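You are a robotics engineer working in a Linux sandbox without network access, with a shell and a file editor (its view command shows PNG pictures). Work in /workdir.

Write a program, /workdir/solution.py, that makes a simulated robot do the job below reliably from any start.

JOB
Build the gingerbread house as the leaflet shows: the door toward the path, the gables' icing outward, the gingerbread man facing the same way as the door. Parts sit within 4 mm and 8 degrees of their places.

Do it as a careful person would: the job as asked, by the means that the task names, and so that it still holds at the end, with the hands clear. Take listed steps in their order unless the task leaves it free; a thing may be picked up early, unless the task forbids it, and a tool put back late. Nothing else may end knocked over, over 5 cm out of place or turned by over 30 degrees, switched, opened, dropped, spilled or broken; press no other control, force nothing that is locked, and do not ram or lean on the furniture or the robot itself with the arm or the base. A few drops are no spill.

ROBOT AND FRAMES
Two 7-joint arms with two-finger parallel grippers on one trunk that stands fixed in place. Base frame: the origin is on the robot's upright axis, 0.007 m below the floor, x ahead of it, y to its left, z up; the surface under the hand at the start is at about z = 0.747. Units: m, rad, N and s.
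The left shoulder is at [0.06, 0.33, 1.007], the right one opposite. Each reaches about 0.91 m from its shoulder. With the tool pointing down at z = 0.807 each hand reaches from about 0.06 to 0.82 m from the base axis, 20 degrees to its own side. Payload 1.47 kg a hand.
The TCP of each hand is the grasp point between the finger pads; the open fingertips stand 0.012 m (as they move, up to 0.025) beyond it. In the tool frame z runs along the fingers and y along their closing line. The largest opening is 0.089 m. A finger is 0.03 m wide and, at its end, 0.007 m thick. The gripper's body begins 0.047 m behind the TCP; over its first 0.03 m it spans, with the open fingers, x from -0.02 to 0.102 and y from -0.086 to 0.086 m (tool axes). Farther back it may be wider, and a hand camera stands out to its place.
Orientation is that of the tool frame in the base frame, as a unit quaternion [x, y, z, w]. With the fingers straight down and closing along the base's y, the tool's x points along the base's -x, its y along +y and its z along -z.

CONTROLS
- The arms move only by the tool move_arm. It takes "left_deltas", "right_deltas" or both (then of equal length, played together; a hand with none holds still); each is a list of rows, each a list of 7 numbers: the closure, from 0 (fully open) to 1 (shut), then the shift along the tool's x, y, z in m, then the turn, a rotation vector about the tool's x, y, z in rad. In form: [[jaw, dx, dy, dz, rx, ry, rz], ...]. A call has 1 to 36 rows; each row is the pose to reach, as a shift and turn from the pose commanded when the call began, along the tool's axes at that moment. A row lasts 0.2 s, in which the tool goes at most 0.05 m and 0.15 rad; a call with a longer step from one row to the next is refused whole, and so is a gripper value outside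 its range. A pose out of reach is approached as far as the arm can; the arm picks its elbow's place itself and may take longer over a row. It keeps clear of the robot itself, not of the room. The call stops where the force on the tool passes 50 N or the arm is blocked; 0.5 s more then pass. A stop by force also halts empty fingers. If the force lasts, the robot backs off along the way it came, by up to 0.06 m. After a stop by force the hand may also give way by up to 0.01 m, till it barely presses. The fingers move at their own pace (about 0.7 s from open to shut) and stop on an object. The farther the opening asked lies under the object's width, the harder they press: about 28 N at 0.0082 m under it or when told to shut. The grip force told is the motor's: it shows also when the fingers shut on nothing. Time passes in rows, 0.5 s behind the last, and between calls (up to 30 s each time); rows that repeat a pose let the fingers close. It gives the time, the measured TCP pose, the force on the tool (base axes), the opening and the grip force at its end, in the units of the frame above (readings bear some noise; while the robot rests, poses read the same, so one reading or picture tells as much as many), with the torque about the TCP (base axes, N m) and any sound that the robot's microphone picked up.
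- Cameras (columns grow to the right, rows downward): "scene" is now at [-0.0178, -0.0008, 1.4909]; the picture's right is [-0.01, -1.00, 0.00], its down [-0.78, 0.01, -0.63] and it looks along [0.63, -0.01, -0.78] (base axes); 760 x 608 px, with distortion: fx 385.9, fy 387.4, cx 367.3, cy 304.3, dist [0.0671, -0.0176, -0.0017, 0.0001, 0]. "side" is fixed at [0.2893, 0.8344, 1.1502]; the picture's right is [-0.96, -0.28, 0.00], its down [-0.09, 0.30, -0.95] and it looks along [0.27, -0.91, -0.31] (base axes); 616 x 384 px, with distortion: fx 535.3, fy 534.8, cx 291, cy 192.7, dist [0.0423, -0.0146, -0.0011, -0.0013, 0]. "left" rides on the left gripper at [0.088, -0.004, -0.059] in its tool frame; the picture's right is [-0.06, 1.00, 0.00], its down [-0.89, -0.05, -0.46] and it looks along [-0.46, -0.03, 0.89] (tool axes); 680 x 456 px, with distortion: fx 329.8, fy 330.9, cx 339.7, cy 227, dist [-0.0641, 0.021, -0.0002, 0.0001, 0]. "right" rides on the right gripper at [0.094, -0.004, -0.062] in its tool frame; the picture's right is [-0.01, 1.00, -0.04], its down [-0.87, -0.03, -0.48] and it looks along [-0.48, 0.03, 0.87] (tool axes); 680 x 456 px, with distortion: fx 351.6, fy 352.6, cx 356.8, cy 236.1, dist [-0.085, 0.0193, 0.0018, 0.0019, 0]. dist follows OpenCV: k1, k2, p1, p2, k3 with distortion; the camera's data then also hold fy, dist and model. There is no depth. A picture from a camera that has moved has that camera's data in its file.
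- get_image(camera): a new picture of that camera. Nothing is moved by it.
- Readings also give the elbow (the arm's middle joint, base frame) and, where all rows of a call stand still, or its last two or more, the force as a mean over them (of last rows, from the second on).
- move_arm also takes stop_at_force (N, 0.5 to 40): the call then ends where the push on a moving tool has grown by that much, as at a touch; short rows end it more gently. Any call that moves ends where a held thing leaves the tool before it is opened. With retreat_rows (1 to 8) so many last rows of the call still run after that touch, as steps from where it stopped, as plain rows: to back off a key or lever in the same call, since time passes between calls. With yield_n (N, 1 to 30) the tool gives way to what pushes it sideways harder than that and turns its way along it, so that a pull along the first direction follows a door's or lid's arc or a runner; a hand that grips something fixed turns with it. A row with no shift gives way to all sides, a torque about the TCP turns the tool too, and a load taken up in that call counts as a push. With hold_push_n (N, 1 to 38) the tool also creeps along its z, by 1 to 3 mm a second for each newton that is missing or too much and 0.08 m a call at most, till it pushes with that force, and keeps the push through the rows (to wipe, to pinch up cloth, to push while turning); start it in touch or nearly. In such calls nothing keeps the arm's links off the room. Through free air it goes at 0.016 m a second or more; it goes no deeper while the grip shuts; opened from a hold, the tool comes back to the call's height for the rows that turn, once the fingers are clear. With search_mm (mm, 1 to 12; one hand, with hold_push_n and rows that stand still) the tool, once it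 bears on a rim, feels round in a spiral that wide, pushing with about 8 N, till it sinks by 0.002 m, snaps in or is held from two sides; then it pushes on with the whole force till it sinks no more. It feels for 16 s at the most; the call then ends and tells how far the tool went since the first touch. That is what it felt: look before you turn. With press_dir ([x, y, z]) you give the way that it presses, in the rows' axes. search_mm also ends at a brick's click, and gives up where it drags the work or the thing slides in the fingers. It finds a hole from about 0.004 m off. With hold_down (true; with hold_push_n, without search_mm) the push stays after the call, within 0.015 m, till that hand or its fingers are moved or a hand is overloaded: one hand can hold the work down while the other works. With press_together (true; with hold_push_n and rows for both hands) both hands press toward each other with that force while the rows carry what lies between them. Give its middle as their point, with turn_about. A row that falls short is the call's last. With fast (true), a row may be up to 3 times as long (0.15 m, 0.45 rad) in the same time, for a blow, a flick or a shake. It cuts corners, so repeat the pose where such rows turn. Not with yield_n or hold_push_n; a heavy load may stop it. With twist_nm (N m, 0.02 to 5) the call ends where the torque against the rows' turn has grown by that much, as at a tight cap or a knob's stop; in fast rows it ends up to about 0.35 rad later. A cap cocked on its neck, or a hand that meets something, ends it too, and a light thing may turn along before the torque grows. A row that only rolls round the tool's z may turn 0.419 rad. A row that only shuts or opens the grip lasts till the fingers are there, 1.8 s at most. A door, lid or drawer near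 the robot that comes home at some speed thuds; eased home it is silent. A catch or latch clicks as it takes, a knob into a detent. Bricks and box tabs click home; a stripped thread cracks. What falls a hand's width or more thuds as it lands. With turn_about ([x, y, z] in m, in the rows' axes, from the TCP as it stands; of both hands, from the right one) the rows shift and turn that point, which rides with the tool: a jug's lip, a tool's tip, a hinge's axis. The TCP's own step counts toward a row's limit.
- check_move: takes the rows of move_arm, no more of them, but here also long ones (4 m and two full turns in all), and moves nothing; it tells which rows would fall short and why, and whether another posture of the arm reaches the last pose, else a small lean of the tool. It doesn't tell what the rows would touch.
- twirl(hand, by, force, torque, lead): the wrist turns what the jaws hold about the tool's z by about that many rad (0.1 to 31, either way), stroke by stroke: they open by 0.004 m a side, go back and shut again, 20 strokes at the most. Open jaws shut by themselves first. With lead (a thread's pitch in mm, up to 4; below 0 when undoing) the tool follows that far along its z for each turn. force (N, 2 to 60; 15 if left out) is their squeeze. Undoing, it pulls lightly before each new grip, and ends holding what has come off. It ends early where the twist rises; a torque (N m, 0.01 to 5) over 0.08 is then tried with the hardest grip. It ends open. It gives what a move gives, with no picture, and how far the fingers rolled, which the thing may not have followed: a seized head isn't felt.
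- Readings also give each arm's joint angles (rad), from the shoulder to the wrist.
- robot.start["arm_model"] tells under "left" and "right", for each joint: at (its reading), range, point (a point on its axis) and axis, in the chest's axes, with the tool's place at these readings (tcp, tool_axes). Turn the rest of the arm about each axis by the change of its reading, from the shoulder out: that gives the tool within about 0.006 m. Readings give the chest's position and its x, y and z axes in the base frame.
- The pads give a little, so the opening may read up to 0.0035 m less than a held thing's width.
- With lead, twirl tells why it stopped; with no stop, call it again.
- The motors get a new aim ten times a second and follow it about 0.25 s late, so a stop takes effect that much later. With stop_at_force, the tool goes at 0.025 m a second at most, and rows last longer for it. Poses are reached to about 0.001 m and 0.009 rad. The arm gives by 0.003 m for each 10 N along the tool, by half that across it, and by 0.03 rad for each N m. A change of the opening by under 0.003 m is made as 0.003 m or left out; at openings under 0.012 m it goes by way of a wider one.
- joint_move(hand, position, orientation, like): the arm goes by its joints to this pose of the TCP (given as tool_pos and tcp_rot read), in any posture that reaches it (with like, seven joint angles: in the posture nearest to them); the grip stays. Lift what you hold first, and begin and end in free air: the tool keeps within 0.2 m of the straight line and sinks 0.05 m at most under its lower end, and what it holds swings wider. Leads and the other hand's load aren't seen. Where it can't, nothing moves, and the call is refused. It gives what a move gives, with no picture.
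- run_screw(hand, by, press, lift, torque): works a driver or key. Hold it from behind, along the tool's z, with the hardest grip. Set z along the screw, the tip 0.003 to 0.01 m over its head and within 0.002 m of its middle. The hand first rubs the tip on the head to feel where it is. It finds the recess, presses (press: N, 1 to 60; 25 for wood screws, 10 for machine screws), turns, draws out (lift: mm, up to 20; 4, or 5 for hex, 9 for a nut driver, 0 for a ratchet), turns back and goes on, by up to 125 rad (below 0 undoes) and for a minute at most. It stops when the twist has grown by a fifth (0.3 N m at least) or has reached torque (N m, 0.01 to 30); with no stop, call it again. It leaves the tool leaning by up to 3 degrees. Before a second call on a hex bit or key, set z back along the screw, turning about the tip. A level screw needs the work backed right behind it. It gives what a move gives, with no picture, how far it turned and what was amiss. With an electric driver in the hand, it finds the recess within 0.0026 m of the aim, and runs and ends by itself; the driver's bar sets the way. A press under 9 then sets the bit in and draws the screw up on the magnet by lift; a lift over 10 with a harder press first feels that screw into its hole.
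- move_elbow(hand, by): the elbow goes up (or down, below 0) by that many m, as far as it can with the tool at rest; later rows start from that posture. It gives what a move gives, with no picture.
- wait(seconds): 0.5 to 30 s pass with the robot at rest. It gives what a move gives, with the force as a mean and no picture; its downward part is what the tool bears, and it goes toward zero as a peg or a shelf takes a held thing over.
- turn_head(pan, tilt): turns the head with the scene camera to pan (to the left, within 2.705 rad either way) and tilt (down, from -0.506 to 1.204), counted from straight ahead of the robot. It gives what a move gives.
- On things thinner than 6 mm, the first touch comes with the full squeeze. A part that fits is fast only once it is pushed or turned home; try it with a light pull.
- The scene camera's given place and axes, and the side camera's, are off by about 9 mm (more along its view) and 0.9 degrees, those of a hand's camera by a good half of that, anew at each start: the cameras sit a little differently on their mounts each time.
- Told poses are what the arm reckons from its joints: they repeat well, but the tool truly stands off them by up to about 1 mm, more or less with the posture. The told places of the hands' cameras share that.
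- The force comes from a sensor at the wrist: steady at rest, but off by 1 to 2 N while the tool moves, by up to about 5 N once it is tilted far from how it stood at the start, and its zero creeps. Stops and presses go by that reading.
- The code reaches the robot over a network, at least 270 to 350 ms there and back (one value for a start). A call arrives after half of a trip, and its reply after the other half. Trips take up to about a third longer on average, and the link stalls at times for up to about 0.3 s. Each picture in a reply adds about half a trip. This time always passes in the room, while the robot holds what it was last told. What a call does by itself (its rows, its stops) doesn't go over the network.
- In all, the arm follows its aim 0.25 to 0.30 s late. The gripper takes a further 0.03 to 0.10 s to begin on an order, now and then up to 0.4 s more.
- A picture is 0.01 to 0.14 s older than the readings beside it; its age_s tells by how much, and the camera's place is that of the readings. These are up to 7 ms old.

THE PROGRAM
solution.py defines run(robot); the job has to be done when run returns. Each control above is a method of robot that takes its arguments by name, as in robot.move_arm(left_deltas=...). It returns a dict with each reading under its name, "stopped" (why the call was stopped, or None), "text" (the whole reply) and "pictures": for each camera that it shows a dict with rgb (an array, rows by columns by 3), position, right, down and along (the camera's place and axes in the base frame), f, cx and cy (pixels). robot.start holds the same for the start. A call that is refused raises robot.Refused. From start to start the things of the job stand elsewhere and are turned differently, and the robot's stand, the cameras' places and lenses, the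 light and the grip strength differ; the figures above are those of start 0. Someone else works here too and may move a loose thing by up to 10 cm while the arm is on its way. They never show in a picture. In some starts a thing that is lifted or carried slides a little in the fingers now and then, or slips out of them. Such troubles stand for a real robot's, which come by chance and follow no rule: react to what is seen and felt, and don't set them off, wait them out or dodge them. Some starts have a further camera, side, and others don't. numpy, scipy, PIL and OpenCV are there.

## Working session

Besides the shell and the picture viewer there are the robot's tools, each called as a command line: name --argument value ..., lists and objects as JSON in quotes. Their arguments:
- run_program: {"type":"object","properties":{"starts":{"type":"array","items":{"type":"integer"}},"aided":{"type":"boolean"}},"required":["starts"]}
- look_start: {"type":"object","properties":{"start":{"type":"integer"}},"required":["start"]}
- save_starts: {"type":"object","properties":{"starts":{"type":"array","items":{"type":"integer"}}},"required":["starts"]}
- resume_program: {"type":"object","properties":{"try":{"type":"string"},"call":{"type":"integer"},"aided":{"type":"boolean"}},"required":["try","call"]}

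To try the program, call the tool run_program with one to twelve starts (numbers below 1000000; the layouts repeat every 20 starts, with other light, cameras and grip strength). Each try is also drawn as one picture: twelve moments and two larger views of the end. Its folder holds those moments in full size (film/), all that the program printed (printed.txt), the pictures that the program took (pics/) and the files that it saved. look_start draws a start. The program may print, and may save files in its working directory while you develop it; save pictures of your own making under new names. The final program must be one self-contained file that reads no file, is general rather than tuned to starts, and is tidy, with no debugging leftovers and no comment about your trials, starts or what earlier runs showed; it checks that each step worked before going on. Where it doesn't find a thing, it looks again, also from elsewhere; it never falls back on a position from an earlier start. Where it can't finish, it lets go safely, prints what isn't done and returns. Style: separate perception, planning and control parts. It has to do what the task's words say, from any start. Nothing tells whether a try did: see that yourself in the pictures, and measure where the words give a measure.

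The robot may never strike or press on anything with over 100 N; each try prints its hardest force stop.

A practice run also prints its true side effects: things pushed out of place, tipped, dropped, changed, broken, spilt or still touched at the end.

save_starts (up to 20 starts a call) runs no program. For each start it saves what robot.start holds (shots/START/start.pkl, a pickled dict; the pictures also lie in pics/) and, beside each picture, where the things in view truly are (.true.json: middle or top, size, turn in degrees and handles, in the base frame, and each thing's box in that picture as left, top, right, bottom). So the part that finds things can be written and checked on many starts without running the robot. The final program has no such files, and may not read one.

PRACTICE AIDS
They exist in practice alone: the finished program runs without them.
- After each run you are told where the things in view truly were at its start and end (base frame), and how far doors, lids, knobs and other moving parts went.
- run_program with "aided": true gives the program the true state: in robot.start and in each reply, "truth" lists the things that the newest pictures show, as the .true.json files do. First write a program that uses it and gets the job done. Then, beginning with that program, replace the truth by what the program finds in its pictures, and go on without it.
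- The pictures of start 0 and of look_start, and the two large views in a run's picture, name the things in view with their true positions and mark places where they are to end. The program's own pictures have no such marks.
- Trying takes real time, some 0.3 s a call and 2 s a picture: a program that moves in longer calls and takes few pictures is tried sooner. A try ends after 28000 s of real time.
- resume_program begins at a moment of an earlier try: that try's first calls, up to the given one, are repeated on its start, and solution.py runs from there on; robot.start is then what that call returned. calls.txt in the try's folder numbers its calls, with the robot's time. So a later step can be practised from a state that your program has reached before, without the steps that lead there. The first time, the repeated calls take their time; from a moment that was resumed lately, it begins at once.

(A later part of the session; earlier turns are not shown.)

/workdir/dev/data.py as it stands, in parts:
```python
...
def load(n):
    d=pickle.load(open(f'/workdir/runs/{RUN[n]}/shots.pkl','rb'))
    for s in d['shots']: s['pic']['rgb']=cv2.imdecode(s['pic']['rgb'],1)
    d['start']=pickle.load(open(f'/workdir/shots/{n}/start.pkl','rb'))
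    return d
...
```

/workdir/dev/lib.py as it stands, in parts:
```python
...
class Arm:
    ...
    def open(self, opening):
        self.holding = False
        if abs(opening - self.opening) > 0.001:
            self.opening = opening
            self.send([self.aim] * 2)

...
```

View /workdir/runs/022_start3/film.png

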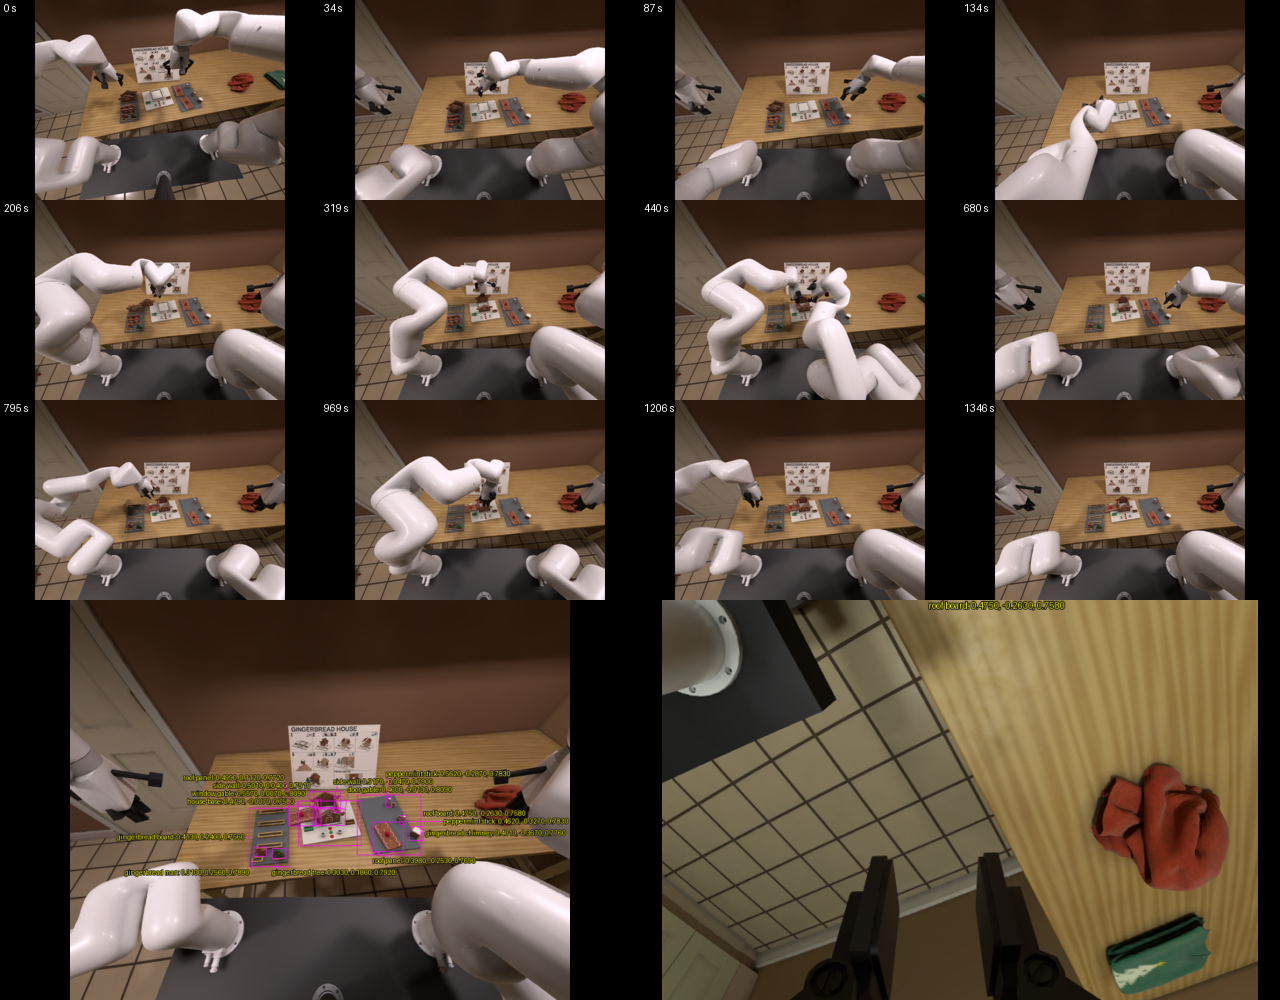

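```bash
cd /workdir && sed -n '410,442p' runs/022_start3/calls.txt; grep -n -i "roof" dev/proto.py | cut -c1-260; ls -la runs/016_start0 runs/017_start3 runs/021_start3; cat dev/proto_arm.py | head -60
```

```text
410 731.7 s get_image
411 734.0 s move_arm
412 734.3 s get_image
413 737.2 s move_arm
414 738.9 s move_arm
415 740.9 s move_arm
416 742.0 s check_move
417 747.2 s move_arm
418 747.6 s check_move
419 747.9 s check_move
420 748.3 s check_move
421 748.6 s check_move
422 748.9 s check_move
423 754.1 s move_arm
424 754.5 s get_image
425 755.0 s get_image
426 757.4 s move_arm
427 757.7 s get_image
428 759.6 s move_arm
429 763.8 s move_arm
430 765.6 s move_arm
431 767.9 s move_arm
432 768.2 s get_image
433 768.7 s check_move
434 774.0 s move_arm
435 774.3 s check_move
436 776.8 s move_arm
437 777.1 s get_image
438 777.9 s check_move
439 782.3 s move_arm
440 782.6 s check_move
441 786.9 s move_arm
442 787.2 s get_image
68:    H={'gingerbread chimney':.041,'roof panel':.027,'house base':.024}
84:    def roofT(sg): return pose(Rz(0 if sg>0 else np.pi),[0,.031,0])@pose(Ry(D(35)),[0,0,.105])@pose(p=(.0726-.0355-.0008,0,0))
87:      ('roof panel',0,'right',roofT(-1),1),('roof panel',1,'right',roofT(1),1),('gingerbread chimney',0,'right',pose(p=(0,.031,.1036)),1),
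97:        tip={'door gable':.075,'window gable':.075,'side wall':.045,'roof panel':.0105,'gingerbread chimney':.022,'gingerbread man':.045,'gingerbread tree':.048,'peppermint stick':.033}[name]
98:        opening={'roof panel':.034,'gingerbread chimney':.046,'peppermint stick':.028}.get(name,.024)
100:        for gy in ((0,180) if name not in('roof panel','peppermint stick') else (0,90,180,270)):
101:          for tilt in ((0,-15,15,-30,30) if 'gable' in name or 'wall' in name else (-35,-18,0,18,35) if name=='roof panel' and gy%180==0 else (0,)):
103:            if name=='roof panel' and tilt:
runs/016_start0:
total 6512
drwxr-xr-x  2 agent agent    4096 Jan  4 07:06 .
drwxr-xr-x 53 agent agent    4096 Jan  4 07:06 ..
-rw-r--r--  1 agent agent     826 Jan  1  1970 calls.txt
-rw-r--r--  1 agent agent 1241976 Jan  1  1970 film.png
-rw-r--r--  1 agent agent     960 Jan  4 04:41 printed.txt
-rw-r--r--  1 agent agent 5364770 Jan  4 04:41 shots.pkl
-rw-r--r--  1 agent agent   39118 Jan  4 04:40 solution.py

runs/017_start3:
total 13068
drwxr-xr-x  2 agent agent     4096 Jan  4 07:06 .
drwxr-xr-x 53 agent agent     4096 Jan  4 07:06 ..
-rw-r--r--  1 agent agent     1800 Jan  1  1970 calls.txt
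-rw-r--r--  1 agent agent  1213255 Jan  1  1970 film.png
-rw-r--r--  1 agent agent        0 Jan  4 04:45 printed.txt
-rw-r--r--  1 agent agent 12109193 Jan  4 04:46 shots.pkl
-rw-r--r--  1 agent agent    39487 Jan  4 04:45 solution.py

runs/021_start3:
total 1224
drwxr-xr-x  2 agent agent    4096 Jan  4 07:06 .
drwxr-xr-x 53 agent agent    4096 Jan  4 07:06 ..
-rw-r--r--  1 agent agent    2225 Jan  1  1970 calls.txt
-rw-r--r--  1 agent agent 1143528 Jan  1  1970 film.png
-rw-r--r--  1 agent agent    2473 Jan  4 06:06 printed.txt
-rw-r--r--  1 agent agent   88408 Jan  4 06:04 solution.py
import numpy as np, cv2, pickle
from scipy.spatial.transform import Rotation as Rot
def Rz(a): return Rot.from_rotvec([0,0,a]).as_matrix()
def Ry(a): return Rot.from_rotvec([0,a,0]).as_matrix()
def Rx(a): return Rot.from_rotvec([a,0,0]).as_matrix()
DOWN=np.diag([-1.,1,-1]); D=np.radians
def unit(v): return np.asarray(v,float)/np.linalg.norm(v)
def pose(R=np.eye(3),p=(0,0,0)):
    T=np.eye(4);T[:3,:3]=R;T[:3,3]=p;return T
inv=np.linalg.inv
def up(T,h): return pose(p=(0,0,h))@T
class Arm:
    def __init__(s,robot,side):
        s.r=robot;s.side=side;s.jaw=0.;s.take(robot.start);s.C=s.T.copy();s.log=[];s.S=np.array([.06,.33 if side=='left' else -.33,1.007])
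    def take(s,rep):
        s.rep=rep
        s.T=pose(Rot.from_quat(rep[s.side+'_tcp_rot']).as_matrix(),rep[s.side+'_tool_pos'])
        s.q=np.array(rep[s.side+'_joint angles']);s.w=rep[s.side+'_width'];s.f=np.array(rep[s.side+'_wrist_force'])
    def frame(s,p,z):
        v=p-0.2468*z-s.S;u=unit(v-(v@z)*z);return u,np.cross(z,u),np.linalg.norm(v-0.076*u)
    def roll(s,T):
        u,v,_=s.frame(T[:3,3],T[:3,2]);return np.arctan2(T[:3,0]@v,T[:3,0]@u)
    def cost(s,T):
        r=s.frame(T[:3,3],T[:3,2])[2]
        return max(0,r-0.60)*50+max(0,r-.635)*500+max(0,0.22-r)*50+max(0,abs(s.roll(T))-2.5)*5+max(0,abs(s.roll(T))-2.8)*50+(1+T[2,2])*3
    def send(s,Ts,tag='',**kw):
        for k in range(0,len(Ts),36):
            rows=[]
            for T in Ts[k:k+36]:
                d=inv(s.C)@T;rows.append([s.jaw,*map(float,d[:3,3]),*map(float,Rot.from_matrix(d[:3,:3]).as_rotvec())])
            rep=s.r.move_arm(**{s.side+'_deltas':rows},**kw);s.take(rep)
            s.C=Ts[k:k+36][-1].copy()
            if rep['stopped'] or np.linalg.norm((s.C-s.T)[:3,3])>.004:
                s.C=s.T.copy()
                if not rep['stopped']: print(rep['text'])
            else: s.log.append((tag,s.C.copy(),s.T.copy(),s.q))
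            if rep['stopped']: break
        e=inv(Ts[-1])@s.T
        print(f"t{rep['time']:.0f}",s.side,tag,'err',((s.T-Ts[-1])[:3,3]*1000).round(1),(Rot.from_matrix(e[:3,:3]).as_rotvec()*1000).round(0),'f',s.f,'w',s.w,rep[s.side+'_gripper_force'],'q',s.q.round(1),rep['stopped'] or '',[l for l in rep['text'].split('\n') if 'sound' in l.lower() or 'heard' in l.lower()] or '')
        return rep
    def path(s,A,B,step,turn=0.13):
        r0,r1=s.roll(A),s.roll(B)
        if A is s.C:
            j=s.q[6]*(-1 if s.side=='left' else 1)
            r0+=2*np.pi*round((j-r0)/(2*np.pi))
        n=1
        while True:
            Ts=[A]
            for t in np.arange(1,n+1)/n:
                p=A[:3,3]*(1-t)+B[:3,3]*t;z=unit(A[:3,2]*(1-t)+B[:3,2]*t);u,v,_=s.frame(p,z);r=r0*(1-t)+r1*t
                x=u*np.cos(r)+v*np.sin(r);Ts.append(pose(np.array([x,np.cross(z,x),z]).T,p))
            if abs(r1-r0)/n<2*turn and all(np.linalg.norm((a-b)[:3,3])<=step and Rot.from_matrix(a[:3,:3].T@b[:3,:3]).magnitude()<=turn for a,b in zip(Ts,Ts[1:])): return Ts[1:]
            n+=1
    def go(s,*Ts,step=0.04,tag='',**kw):
        P=[];A=s.C
        for B in Ts: P+=s.path(A,B,step);A=B
        return s.send(P,tag,**kw)
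    def grip(s,w,tag=''):
        s.jaw=float(np.clip(1-w/0.089,0,1));return s.send([s.C]*2,'grip '+tag)
    def transit(s,B,H,tag=''):
```

```bash
cd /workdir && cat > solution.py <<'EOF'
import numpy as np, cv2
np.set_printoptions(precision=4,suppress=True)
def run(robot):
    k=0
    def pics(tag):
        nonlocal k
        for c in ('right','left'):
            r=robot.get_image(camera=c);cv2.imwrite(f'p{k}_{c}.jpg',r['pictures'][c]['rgb'][...,::-1])
        k+=1
        print(tag,[(t['name'],t['centre'],t.get('tilt')) for t in r['truth'] if t['name'] in('roof panel',) and t['centre'][1]>-.1])
    s=robot.start;print(s['right_tool_pos'],s['right_tcp_rot'],s['right_wrist_force'],s['right_width'])
    pics('low')
    print(robot.get_image(camera='left')['truth'])
    j=1-.031/.089
    r=robot.move_arm(right_deltas=[[j,0,0,0,0,0,0]]*2);print(r['right_tool_pos'],r['right_wrist_force']);pics('open')
    for d in (.005,.01,.04):
        r=robot.move_arm(right_deltas=[[j,0,0,-d*f,0,0,0] for f in (.3,.6,1,1)]);print(r['right_tool_pos'],r['right_wrist_force']);pics('back')
EOF
```

```text
(no output)
```

resume_program --try "022_start3" --call 429 --aided true

```text
start 3: the program ran to its end; ended at 776 s after 15 calls; force stops 0; side effects: none; picture: runs/023_start3/film.png
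truly, at the start (base frame, m): house base middle [0.479, -0.007, 0.758], turned -80.0 degrees; door gable middle [0.507, 0.231, 0.808], turned -78.0 degrees; window gable middle [0.463, 0.243, 0.808], turned -85.0 degrees; side wall middle [0.352, 0.233, 0.789], turned 95.0 degrees; roof panel middle [0.398, -0.254, 0.769], turned 108.0 degrees; side wall middle [0.383, 0.243, 0.789], turned 102.0 degrees; roof panel middle [0.534, -0.207, 0.769], turned -85.0 degrees; gingerbread chimney middle [0.401, -0.367, 0.776], turned 51.0 degrees; gingerbread tree middle [0.303, 0.186, 0.792], turned 95.0 degrees; gingerbread man middle [0.313, 0.256, 0.789], turned 102.0 degrees; peppermint stick middle [0.462, -0.327, 0.783], turned 99.0 degrees; peppermint stick middle [0.562, -0.287, 0.783], turned -38.0 degrees; gingerbread board middle [0.414, 0.239, 0.756], turned -85.0 degrees; roof board middle [0.475, -0.263, 0.758], turned -82.0 degrees; gingerbread leaflet middle [0.775, -0.037, 0.879], turned -90.0 degrees
truly, at the end (base frame, m): house base middle [0.479, -0.007, 0.758], turned -80.0 degrees; door gable middle [0.46, -0.01, 0.809], turned -79.0 degrees; window gable middle [0.557, 0.007, 0.809], turned 100.0 degrees; side wall middle [0.501, 0.04, 0.791], turned -170.0 degrees; roof panel middle [0.398, -0.253, 0.769], turned 108.0 degrees; side wall middle [0.517, -0.047, 0.79], turned 10.0 degrees; roof panel middle [0.498, 0.111, 0.772], turned 10.0 degrees; gingerbread chimney middle [0.401, -0.367, 0.776], turned 51.0 degrees; gingerbread tree middle [0.303, 0.186, 0.792], turned 96.0 degrees; gingerbread man middle [0.313, 0.256, 0.789], turned 102.0 degrees; peppermint stick middle [0.462, -0.327, 0.783], turned 99.0 degrees; peppermint stick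 middle [0.562, -0.287, 0.783], turned -38.0 degrees; gingerbread board middle [0.413, 0.24, 0.756], turned -84.0 degrees; gingerbread leaflet middle [0.775, -0.037, 0.879], turned -90.0 degrees; roof board middle [0.475, -0.263, 0.758], turned -82.0 degrees
 0.758], 'size': [0.25, 0.2, 0.024], 'yaw': -80.0, 'tilt': 0, 'foot_top_z': [0.746, 0.77]}, {'name': 'door gable', 'centre': [0.46, -0.009, 0.81], 'size': [0.14, 0.008, 0.105], 'yaw': -79.0, 'tilt': 1, 'foot_top_z': [0.756, 0.864]}, {'name': 'window gable', 'centre': [0.557, 0.007, 0.809], 'size': [0.14, 0.008, 0.105], 'yaw': 100.0, 'tilt': 0, 'foot_top_z': [0.756, 0.861]}, {'name': 'side wall', 'centre': [0.501, 0.044, 0.79], 'size': [0.088, 0.008, 0.068], 'yaw': -170.0, 'tilt': 0, 'foot_top_z': [0.756, 0.824]}, {'name': 'roof panel', 'centre': [0.398, -0.253, 0.769], 'size': [0.071, 0.124, 0.027], 'yaw': 108.0, 'tilt': 0, 'foot_top_z': [0.755, 0.782]}, {'name': 'side wall', 'centre': [0.516, -0.047, 0.79], 'size': [0.088, 0.008, 0.068], 'yaw': 10.0, 'tilt': 0, 'foot_top_z': [0.756, 0.824]}, {'name': 'roof panel', 'centre': [0.502, 0.04, 0.854], 'size': [0.071, 0.124, 0.027], 'yaw': -79.0, 'tilt': 32, 'foot_top_z': [0.823, 0.885]}, {'name': 'gingerbread chimney', 'centre': [0.401, -0.367, 0.776], 'size': [0.033, 0.027, 0.041], 'yaw': 51.0, 'tilt': 0, 'foot_top_z': [0.755, 0.796]}, {'name': 'gingerbread tree', 'centre': [0.303, 0.186, 0.792], 'size': [0.054, 0.008, 0.074], 'yaw': 95.0, 'tilt': 0, 'foot_top_z': [0.755, 0.829]}, {'name': 'gingerbread man', 'centre': [0.313, 0.256, 0.789], 'size': [0.048, 0.008, 0.068], 'yaw': 102.0, 'tilt': 0, 'foot_top_z': [0.755, 0.823]}, {'name': 'peppermint stick', 'centre': [0.462, -0.327, 0.783], 'size': [0.012, 0.012, 0.055], 'yaw': 99.0, 'tilt': 0, 'foot_top_z': [0.755, 0.81]},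 {'name': 'peppermint stick', 'centre': [0.562, -0.287, 0.783], 'size': [0.012, 0.012, 0.055], 'yaw': -38.0, 'tilt': 0, 'foot_top_z': [0.755, 0.81]}, {'name': 'gingerbread board', 'centre': [0.414, 0.239, 0.756], 'size': [0.15, 0.27, 0.02], 'yaw': -85.0, 'tilt': 0, 'foot_top_z': [0.746, 0.766]}, {'name': 'gingerbread leaflet', 'centre': [0.775, -0.037, 0.879], 'size': [0.42, 0.193, 0.265], 'yaw': -90.0, 'tilt': 0, 'foot_top_z': [0.746, 1.012]}, {'name': 'roof board', 'centre': [0.475, -0.263, 0.758], 'size': [0.19, 0.29, 0.023], 'yaw': -82.0, 'tilt': 0, 'foot_top_z': [0.746, 0.769]}]
[0.4984, 0.0577, 0.8688] [-0.3, -0.4, 0.1]
open [('roof panel', [0.498, 0.111, 0.772], 10)]
[0.4976, 0.0591, 0.8737] [-0.6, -0.5, 0.3]
back [('roof panel', [0.498, 0.111, 0.772], 10)]
[0.497, 0.0627, 0.8828] [-0.2, -0.6, 0.0]
back [('roof panel', [0.498, 0.111, 0.772], 10)]
[0.4946, 0.0756, 0.9206] [-0.3, -0.7, 0.5]
back [('roof panel', [0.498, 0.111, 0.772], 10)]
```

```bash
cd /workdir; head -c 600 runs/023_start3/printed.txt; ls runs/023_start3; python3 - <<'EOF'
import cv2,numpy as np
a=cv2.imread('runs/023_start3/p0_left.jpg');b=cv2.imread('runs/023_start3/p0_right.jpg')
c=cv2.resize(a[120:330,220:460],None,fx=4,fy=4,interpolation=cv2.INTER_CUBIC)
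o=np.zeros((912,680+960,3),np.uint8);o[:456,:680]=a;o[456:,:680]=b;o[:840,680:]=c
cv2.imwrite('/tmp/a.png',o)
EOF
```

```text
[0.4983, 0.0577, 0.8687] [0.627, 0.759, -0.11, 0.134] [-0.4, -0.3, 1.2] 0.0187
low [('roof panel', [0.502, 0.04, 0.854], 32)]
[{'name': 'house base', 'centre': [0.479, -0.007, 0.758], 'size': [0.25, 0.2, 0.024], 'yaw': -80.0, 'tilt': 0, 'foot_top_z': [0.746, 0.77]}, {'name': 'door gable', 'centre': [0.46, -0.009, 0.81], 'size': [0.14, 0.008, 0.105], 'yaw': -79.0, 'tilt': 1, 'foot_top_z': [0.756, 0.864]}, {'name': 'window gable', 'centre': [0.557, 0.007, 0.809], 'size': [0.14, 0.008, 0.105], 'yaw': 100.0, 'tilt': 0, 'foot_top_z': [0.756, 0.861]}, {'name': 'side wall', 'centre': [0.501, 0.044, 0calls.txt
film
film.png
p0_left.jpg
p0_right.jpg
p1_left.jpg
p1_right.jpg
p2_left.jpg
p2_right.jpg
p3_left.jpg
p3_right.jpg
p4_left.jpg
p4_right.jpg
pics
printed.txt
solution.py
```

View /tmp/a.png

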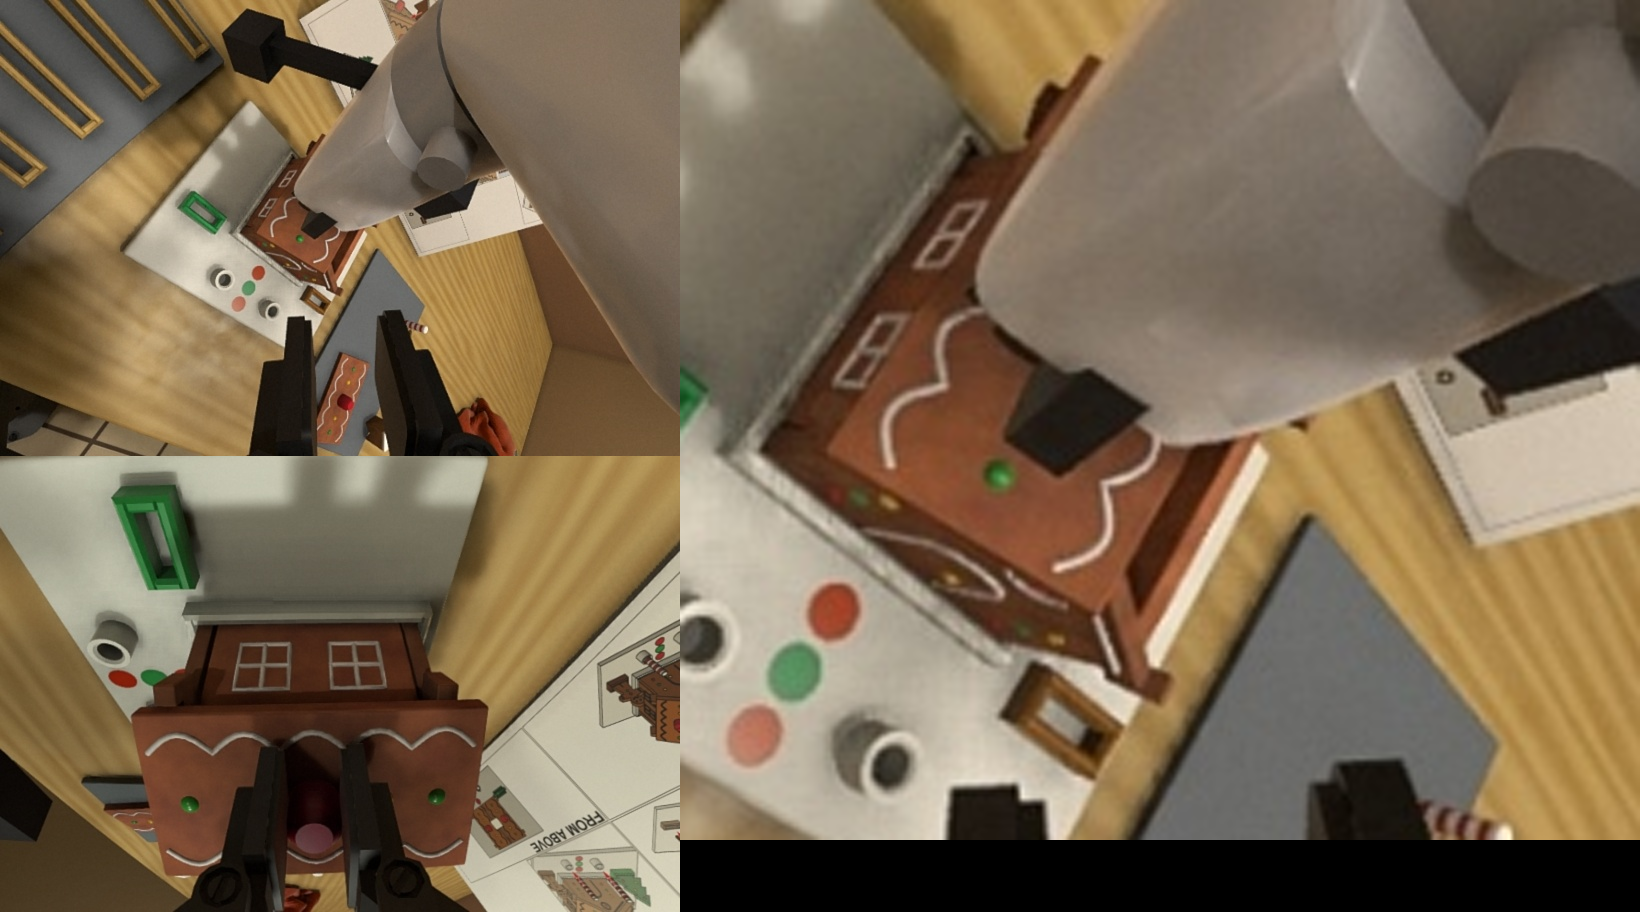

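```bash
cd /workdir && cat dev/data.py; cat dev/t_model.py; python3 - <<'EOF'
import pickle,numpy as np
s=pickle.load(open('shots/3/start.pkl','rb'))
for side in ('left','right'):
    m=s['arm_model'][side]
    for k,v in m.items(): print(side,k,np.round(v,3).tolist())
EOF
grep -h " q " runs/014_start9/printed.txt | sed 's/err.*q \[/[/' | cut -c1-90 | awk 'NR%3==0' | head -40
```

```text
import pickle,glob,sys,json
sys.path.insert(0,'/workdir/dev')
import numpy as np,cv2
RUN={n:(f'016_start{n}' if n in(2,4,7) else f'017_start{n}' if n<12 else f'018_start{n}') for n in range(20)}
def load(n):
    d=pickle.load(open(f'/workdir/runs/{RUN[n]}/shots.pkl','rb'))
    for s in d['shots']: s['pic']['rgb']=cv2.imdecode(s['pic']['rgb'],1)
    d['start']=pickle.load(open(f'/workdir/shots/{n}/start.pkl','rb'))
    return d
from lib import *
SH={'house base':BASE,'gingerbread board':RACK_BOARD,'roof board':ROOF_BOARD,'gingerbread leaflet':LEAFLET,'door gable':DOOR_GABLE,'window gable':WINDOW_GABLE,'side wall':SIDE_WALL,'roof panel':ROOF_PANEL,'gingerbread chimney':CHIMNEY,'gingerbread tree':TREE,'gingerbread man':MAN,'peppermint stick':STICK}
def thing_of(t):
    sh=SH[t['name']];z=t['foot_top_z'][0]+{BASE:SLAB,RACK_BOARD:BOARD,ROOF_BOARD:BOARD}.get(sh,0)
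    th=Thing(sh,shift(*t['centre'][:2],z)@turn('z',t['yaw']));th.t=t
    return th
def truths(lists):
    out={}
    for l in lists:
        for t in l or []:
            if t['name'] in SH: out[(t['name'],round(t['centre'][0],2),round(t['centre'][1],2))]=t
    return [thing_of(t) for t in out.values()]
def get(n):
    d=load(n);cams={k:Camera() for k in('left','right','scene')};V={}
    for s in d['shots']:
        hand=Thing(gripper(round(s["width"],3),False),s['tool']) if s['tool'] is not None else None
        v=View(s['pic'],cams[s['cam']],hand);v.cam=s['cam'];V.setdefault(s['tag'],[]).append(v)
    T=truths([s['truth'] for s in d['shots']]+[json.load(open(f))['things'] for f in glob.glob(f'/workdir/shots/{n}/pics/*.true.json')])
    return V,cams,T
def draw(view,things,others=(),k=2,col=(0,255,0),im=None):
    if im is None: im=cv2.resize(view.rgb,None,fx=k,fy=k,interpolation=cv2.INTER_CUBIC)
    for th in things:
        idx,w=shown_edges(th,view,[o for o in list(things)+list(others) if o is not th])
        for u in view.project(carried(th.pose,th.shape.edges[idx,0])):
            cv2.circle(im,tuple(np.round(((u+.5)*k-.5)*16).astype(int)),12,col,-1,cv2.LINE_AA,4)
    return im
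def save(name,ims,cols=3):
    h=max(i.shape[0] for i in ims);w=max(i.shape[1] for i in ims)
    ims=[np.pad(i,((0,h-i.shape[0]),(0,w-i.shape[1]),(0,0))) for i in ims]
    while len(ims)%cols: ims.append(ims[0]*0)
    cv2.imwrite(name,np.vstack([np.hstack(ims[i:i+cols]) for i in range(0,len(ims),cols)])[...,::-1])
def crop(im,view,p,k,hw,hh):
    u=(view.project(p)*k).astype(int);P=np.pad(im,((2000,2000),(2000,2000),(0,0)))
    u=np.clip(u,-500,3000)
    return P[2000+u[1]-hh:2000+u[1]+hh,2000+u[0]-hw:2000+u[0]+hw].copy()
np.set_printoptions(precision=2,suppress=True,linewidth=200)
def getc(n):
    V,cams,T=get(n);B,c=pickle.load(open('/workdir/dev/cal.pkl','rb'))[n]
    for k in c: cams[k].correction=c[k]
    for t in T:
        if t.shape is BASE: t.pose=B
    return V,cams,T
def one(T,sh): return next((t for t in T if t.shape is sh),None)
from data import *
import collections
F=pickle.load(open('fit.pkl','rb'))
A=collections.defaultdict(lambda:[np.zeros((3,3)),np.zeros(3),0,0,0])
names=sys.argv[1:]
for n in range(20):
    V,cams,T=getc(n)
    T=[Thing(SH[t['name']],P) for t,P in F[n]];tl=[t['tilt'] for t,P in F[n]]
    for t,tilt in zip(T,tl):
        if tilt or t.shape is LEAFLET or t.shape.name not in names: continue
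        vs=V['base'] if t.shape is BASE else V['right'] if t.pose[1,3]<one(T,BASE).pose[1,3] else V['left']
        others=[o for o in T if o is not t and o.shape is not LEAFLET]
        t=fitted(t,vs,others,belief=LEVEL,reaches=(3,2))
        E=t.shape.edges
        foot=E[:,0]-E[:,1]*dot(E[:,0],E[:,1])[:,None]
        for v in vs:
            idx,w=shown_edges(t,v,others)
            m,tr,p,pl=edge_terms(t,v,idx,w,4)
            pl=pl@t.pose[:3,:3]
            for i,mi,ti,wi,g in zip(idx,m,tr,w,pl):
                a=A[(t.shape.name,*(foot[i]*1e3).round(1),*E[i,1].round(2))]
                a[0]+=ti*np.outer(g,g);a[1]+=ti*g*mi;a[2]+=ti;a[3]+=wi;a[4]=a[4]+wi*E[i,0]
for k,a in A.items():
    if a[3]<60: continue
    d=np.linalg.solve(a[0]+np.eye(3)*a[0].trace()*.01,a[1])
    print(k[0][:6],(a[4]/a[3]*1e3).round(1),np.array(k[4:]).round(1),'d',(d*1e3).round(1),'q %.2f n %d'%(a[2]/a[3],a[3]))
left at [1.536, -0.735, -1.118, 2.193, -0.662, 1.373, -2.445]
left range [[-3.054, 3.054], [-2.025, 2.059], [-3.054, 3.054], [-0.052, 3.159], [-3.054, 3.054], [-1.658, 3.107], [-3.054, 3.054]]
left point [[0.06, 0.33, 0.0], [0.06, 0.33, 0.0], [0.053, 0.526, 0.217], [0.101, 0.511, 0.233], [0.398, 0.324, 0.226], [0.398, 0.324, 0.226], [0.457, 0.276, 0.129]]
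left axis [[0.0, 0.0, -1.0], [0.999, 0.035, 0.0], [0.023, -0.67, -0.742], [0.414, 0.682, -0.603], [-0.753, 0.629, 0.194], [0.641, 0.768, -0.0], [-0.002, 0.002, 1.0]]Traceback (most recent call last):
  File "<stdin>", line 5, in <module>
    return _wrapfunc(a, 'round', decimals=decimals, out=out)
    return _wrapit(obj, method, *args, **kwds)
    result = getattr(arr, method)(*args, **kwds)
numpy._core._exceptions._UFuncOutputCastingError: Cannot cast ufunc 'multiply' output from dtype('float64') to dtype('bool') with casting rule 'same_kind'
```

```bash
cd /workdir && python3 - <<'EOF'
import cv2,numpy as np,glob
print(sorted(glob.glob('runs/023_start3/pics/*'))[:4])
b=cv2.imread(sorted(glob.glob('runs/023_start3/pics/*right.png'))[0])
o=np.hstack([cv2.resize(b[195:285,x:x+90],None,fx=7,fy=7,interpolation=cv2.INTER_CUBIC) for x in (120,410)])
cv2.imwrite('/tmp/a.png',(255*(o/255)**.7).astype(np.uint8))
EOF
```

```text
['runs/023_start3/pics/480_right.json', 'runs/023_start3/pics/480_right.png', 'runs/023_start3/pics/481_left.json', 'runs/023_start3/pics/481_left.png']
```

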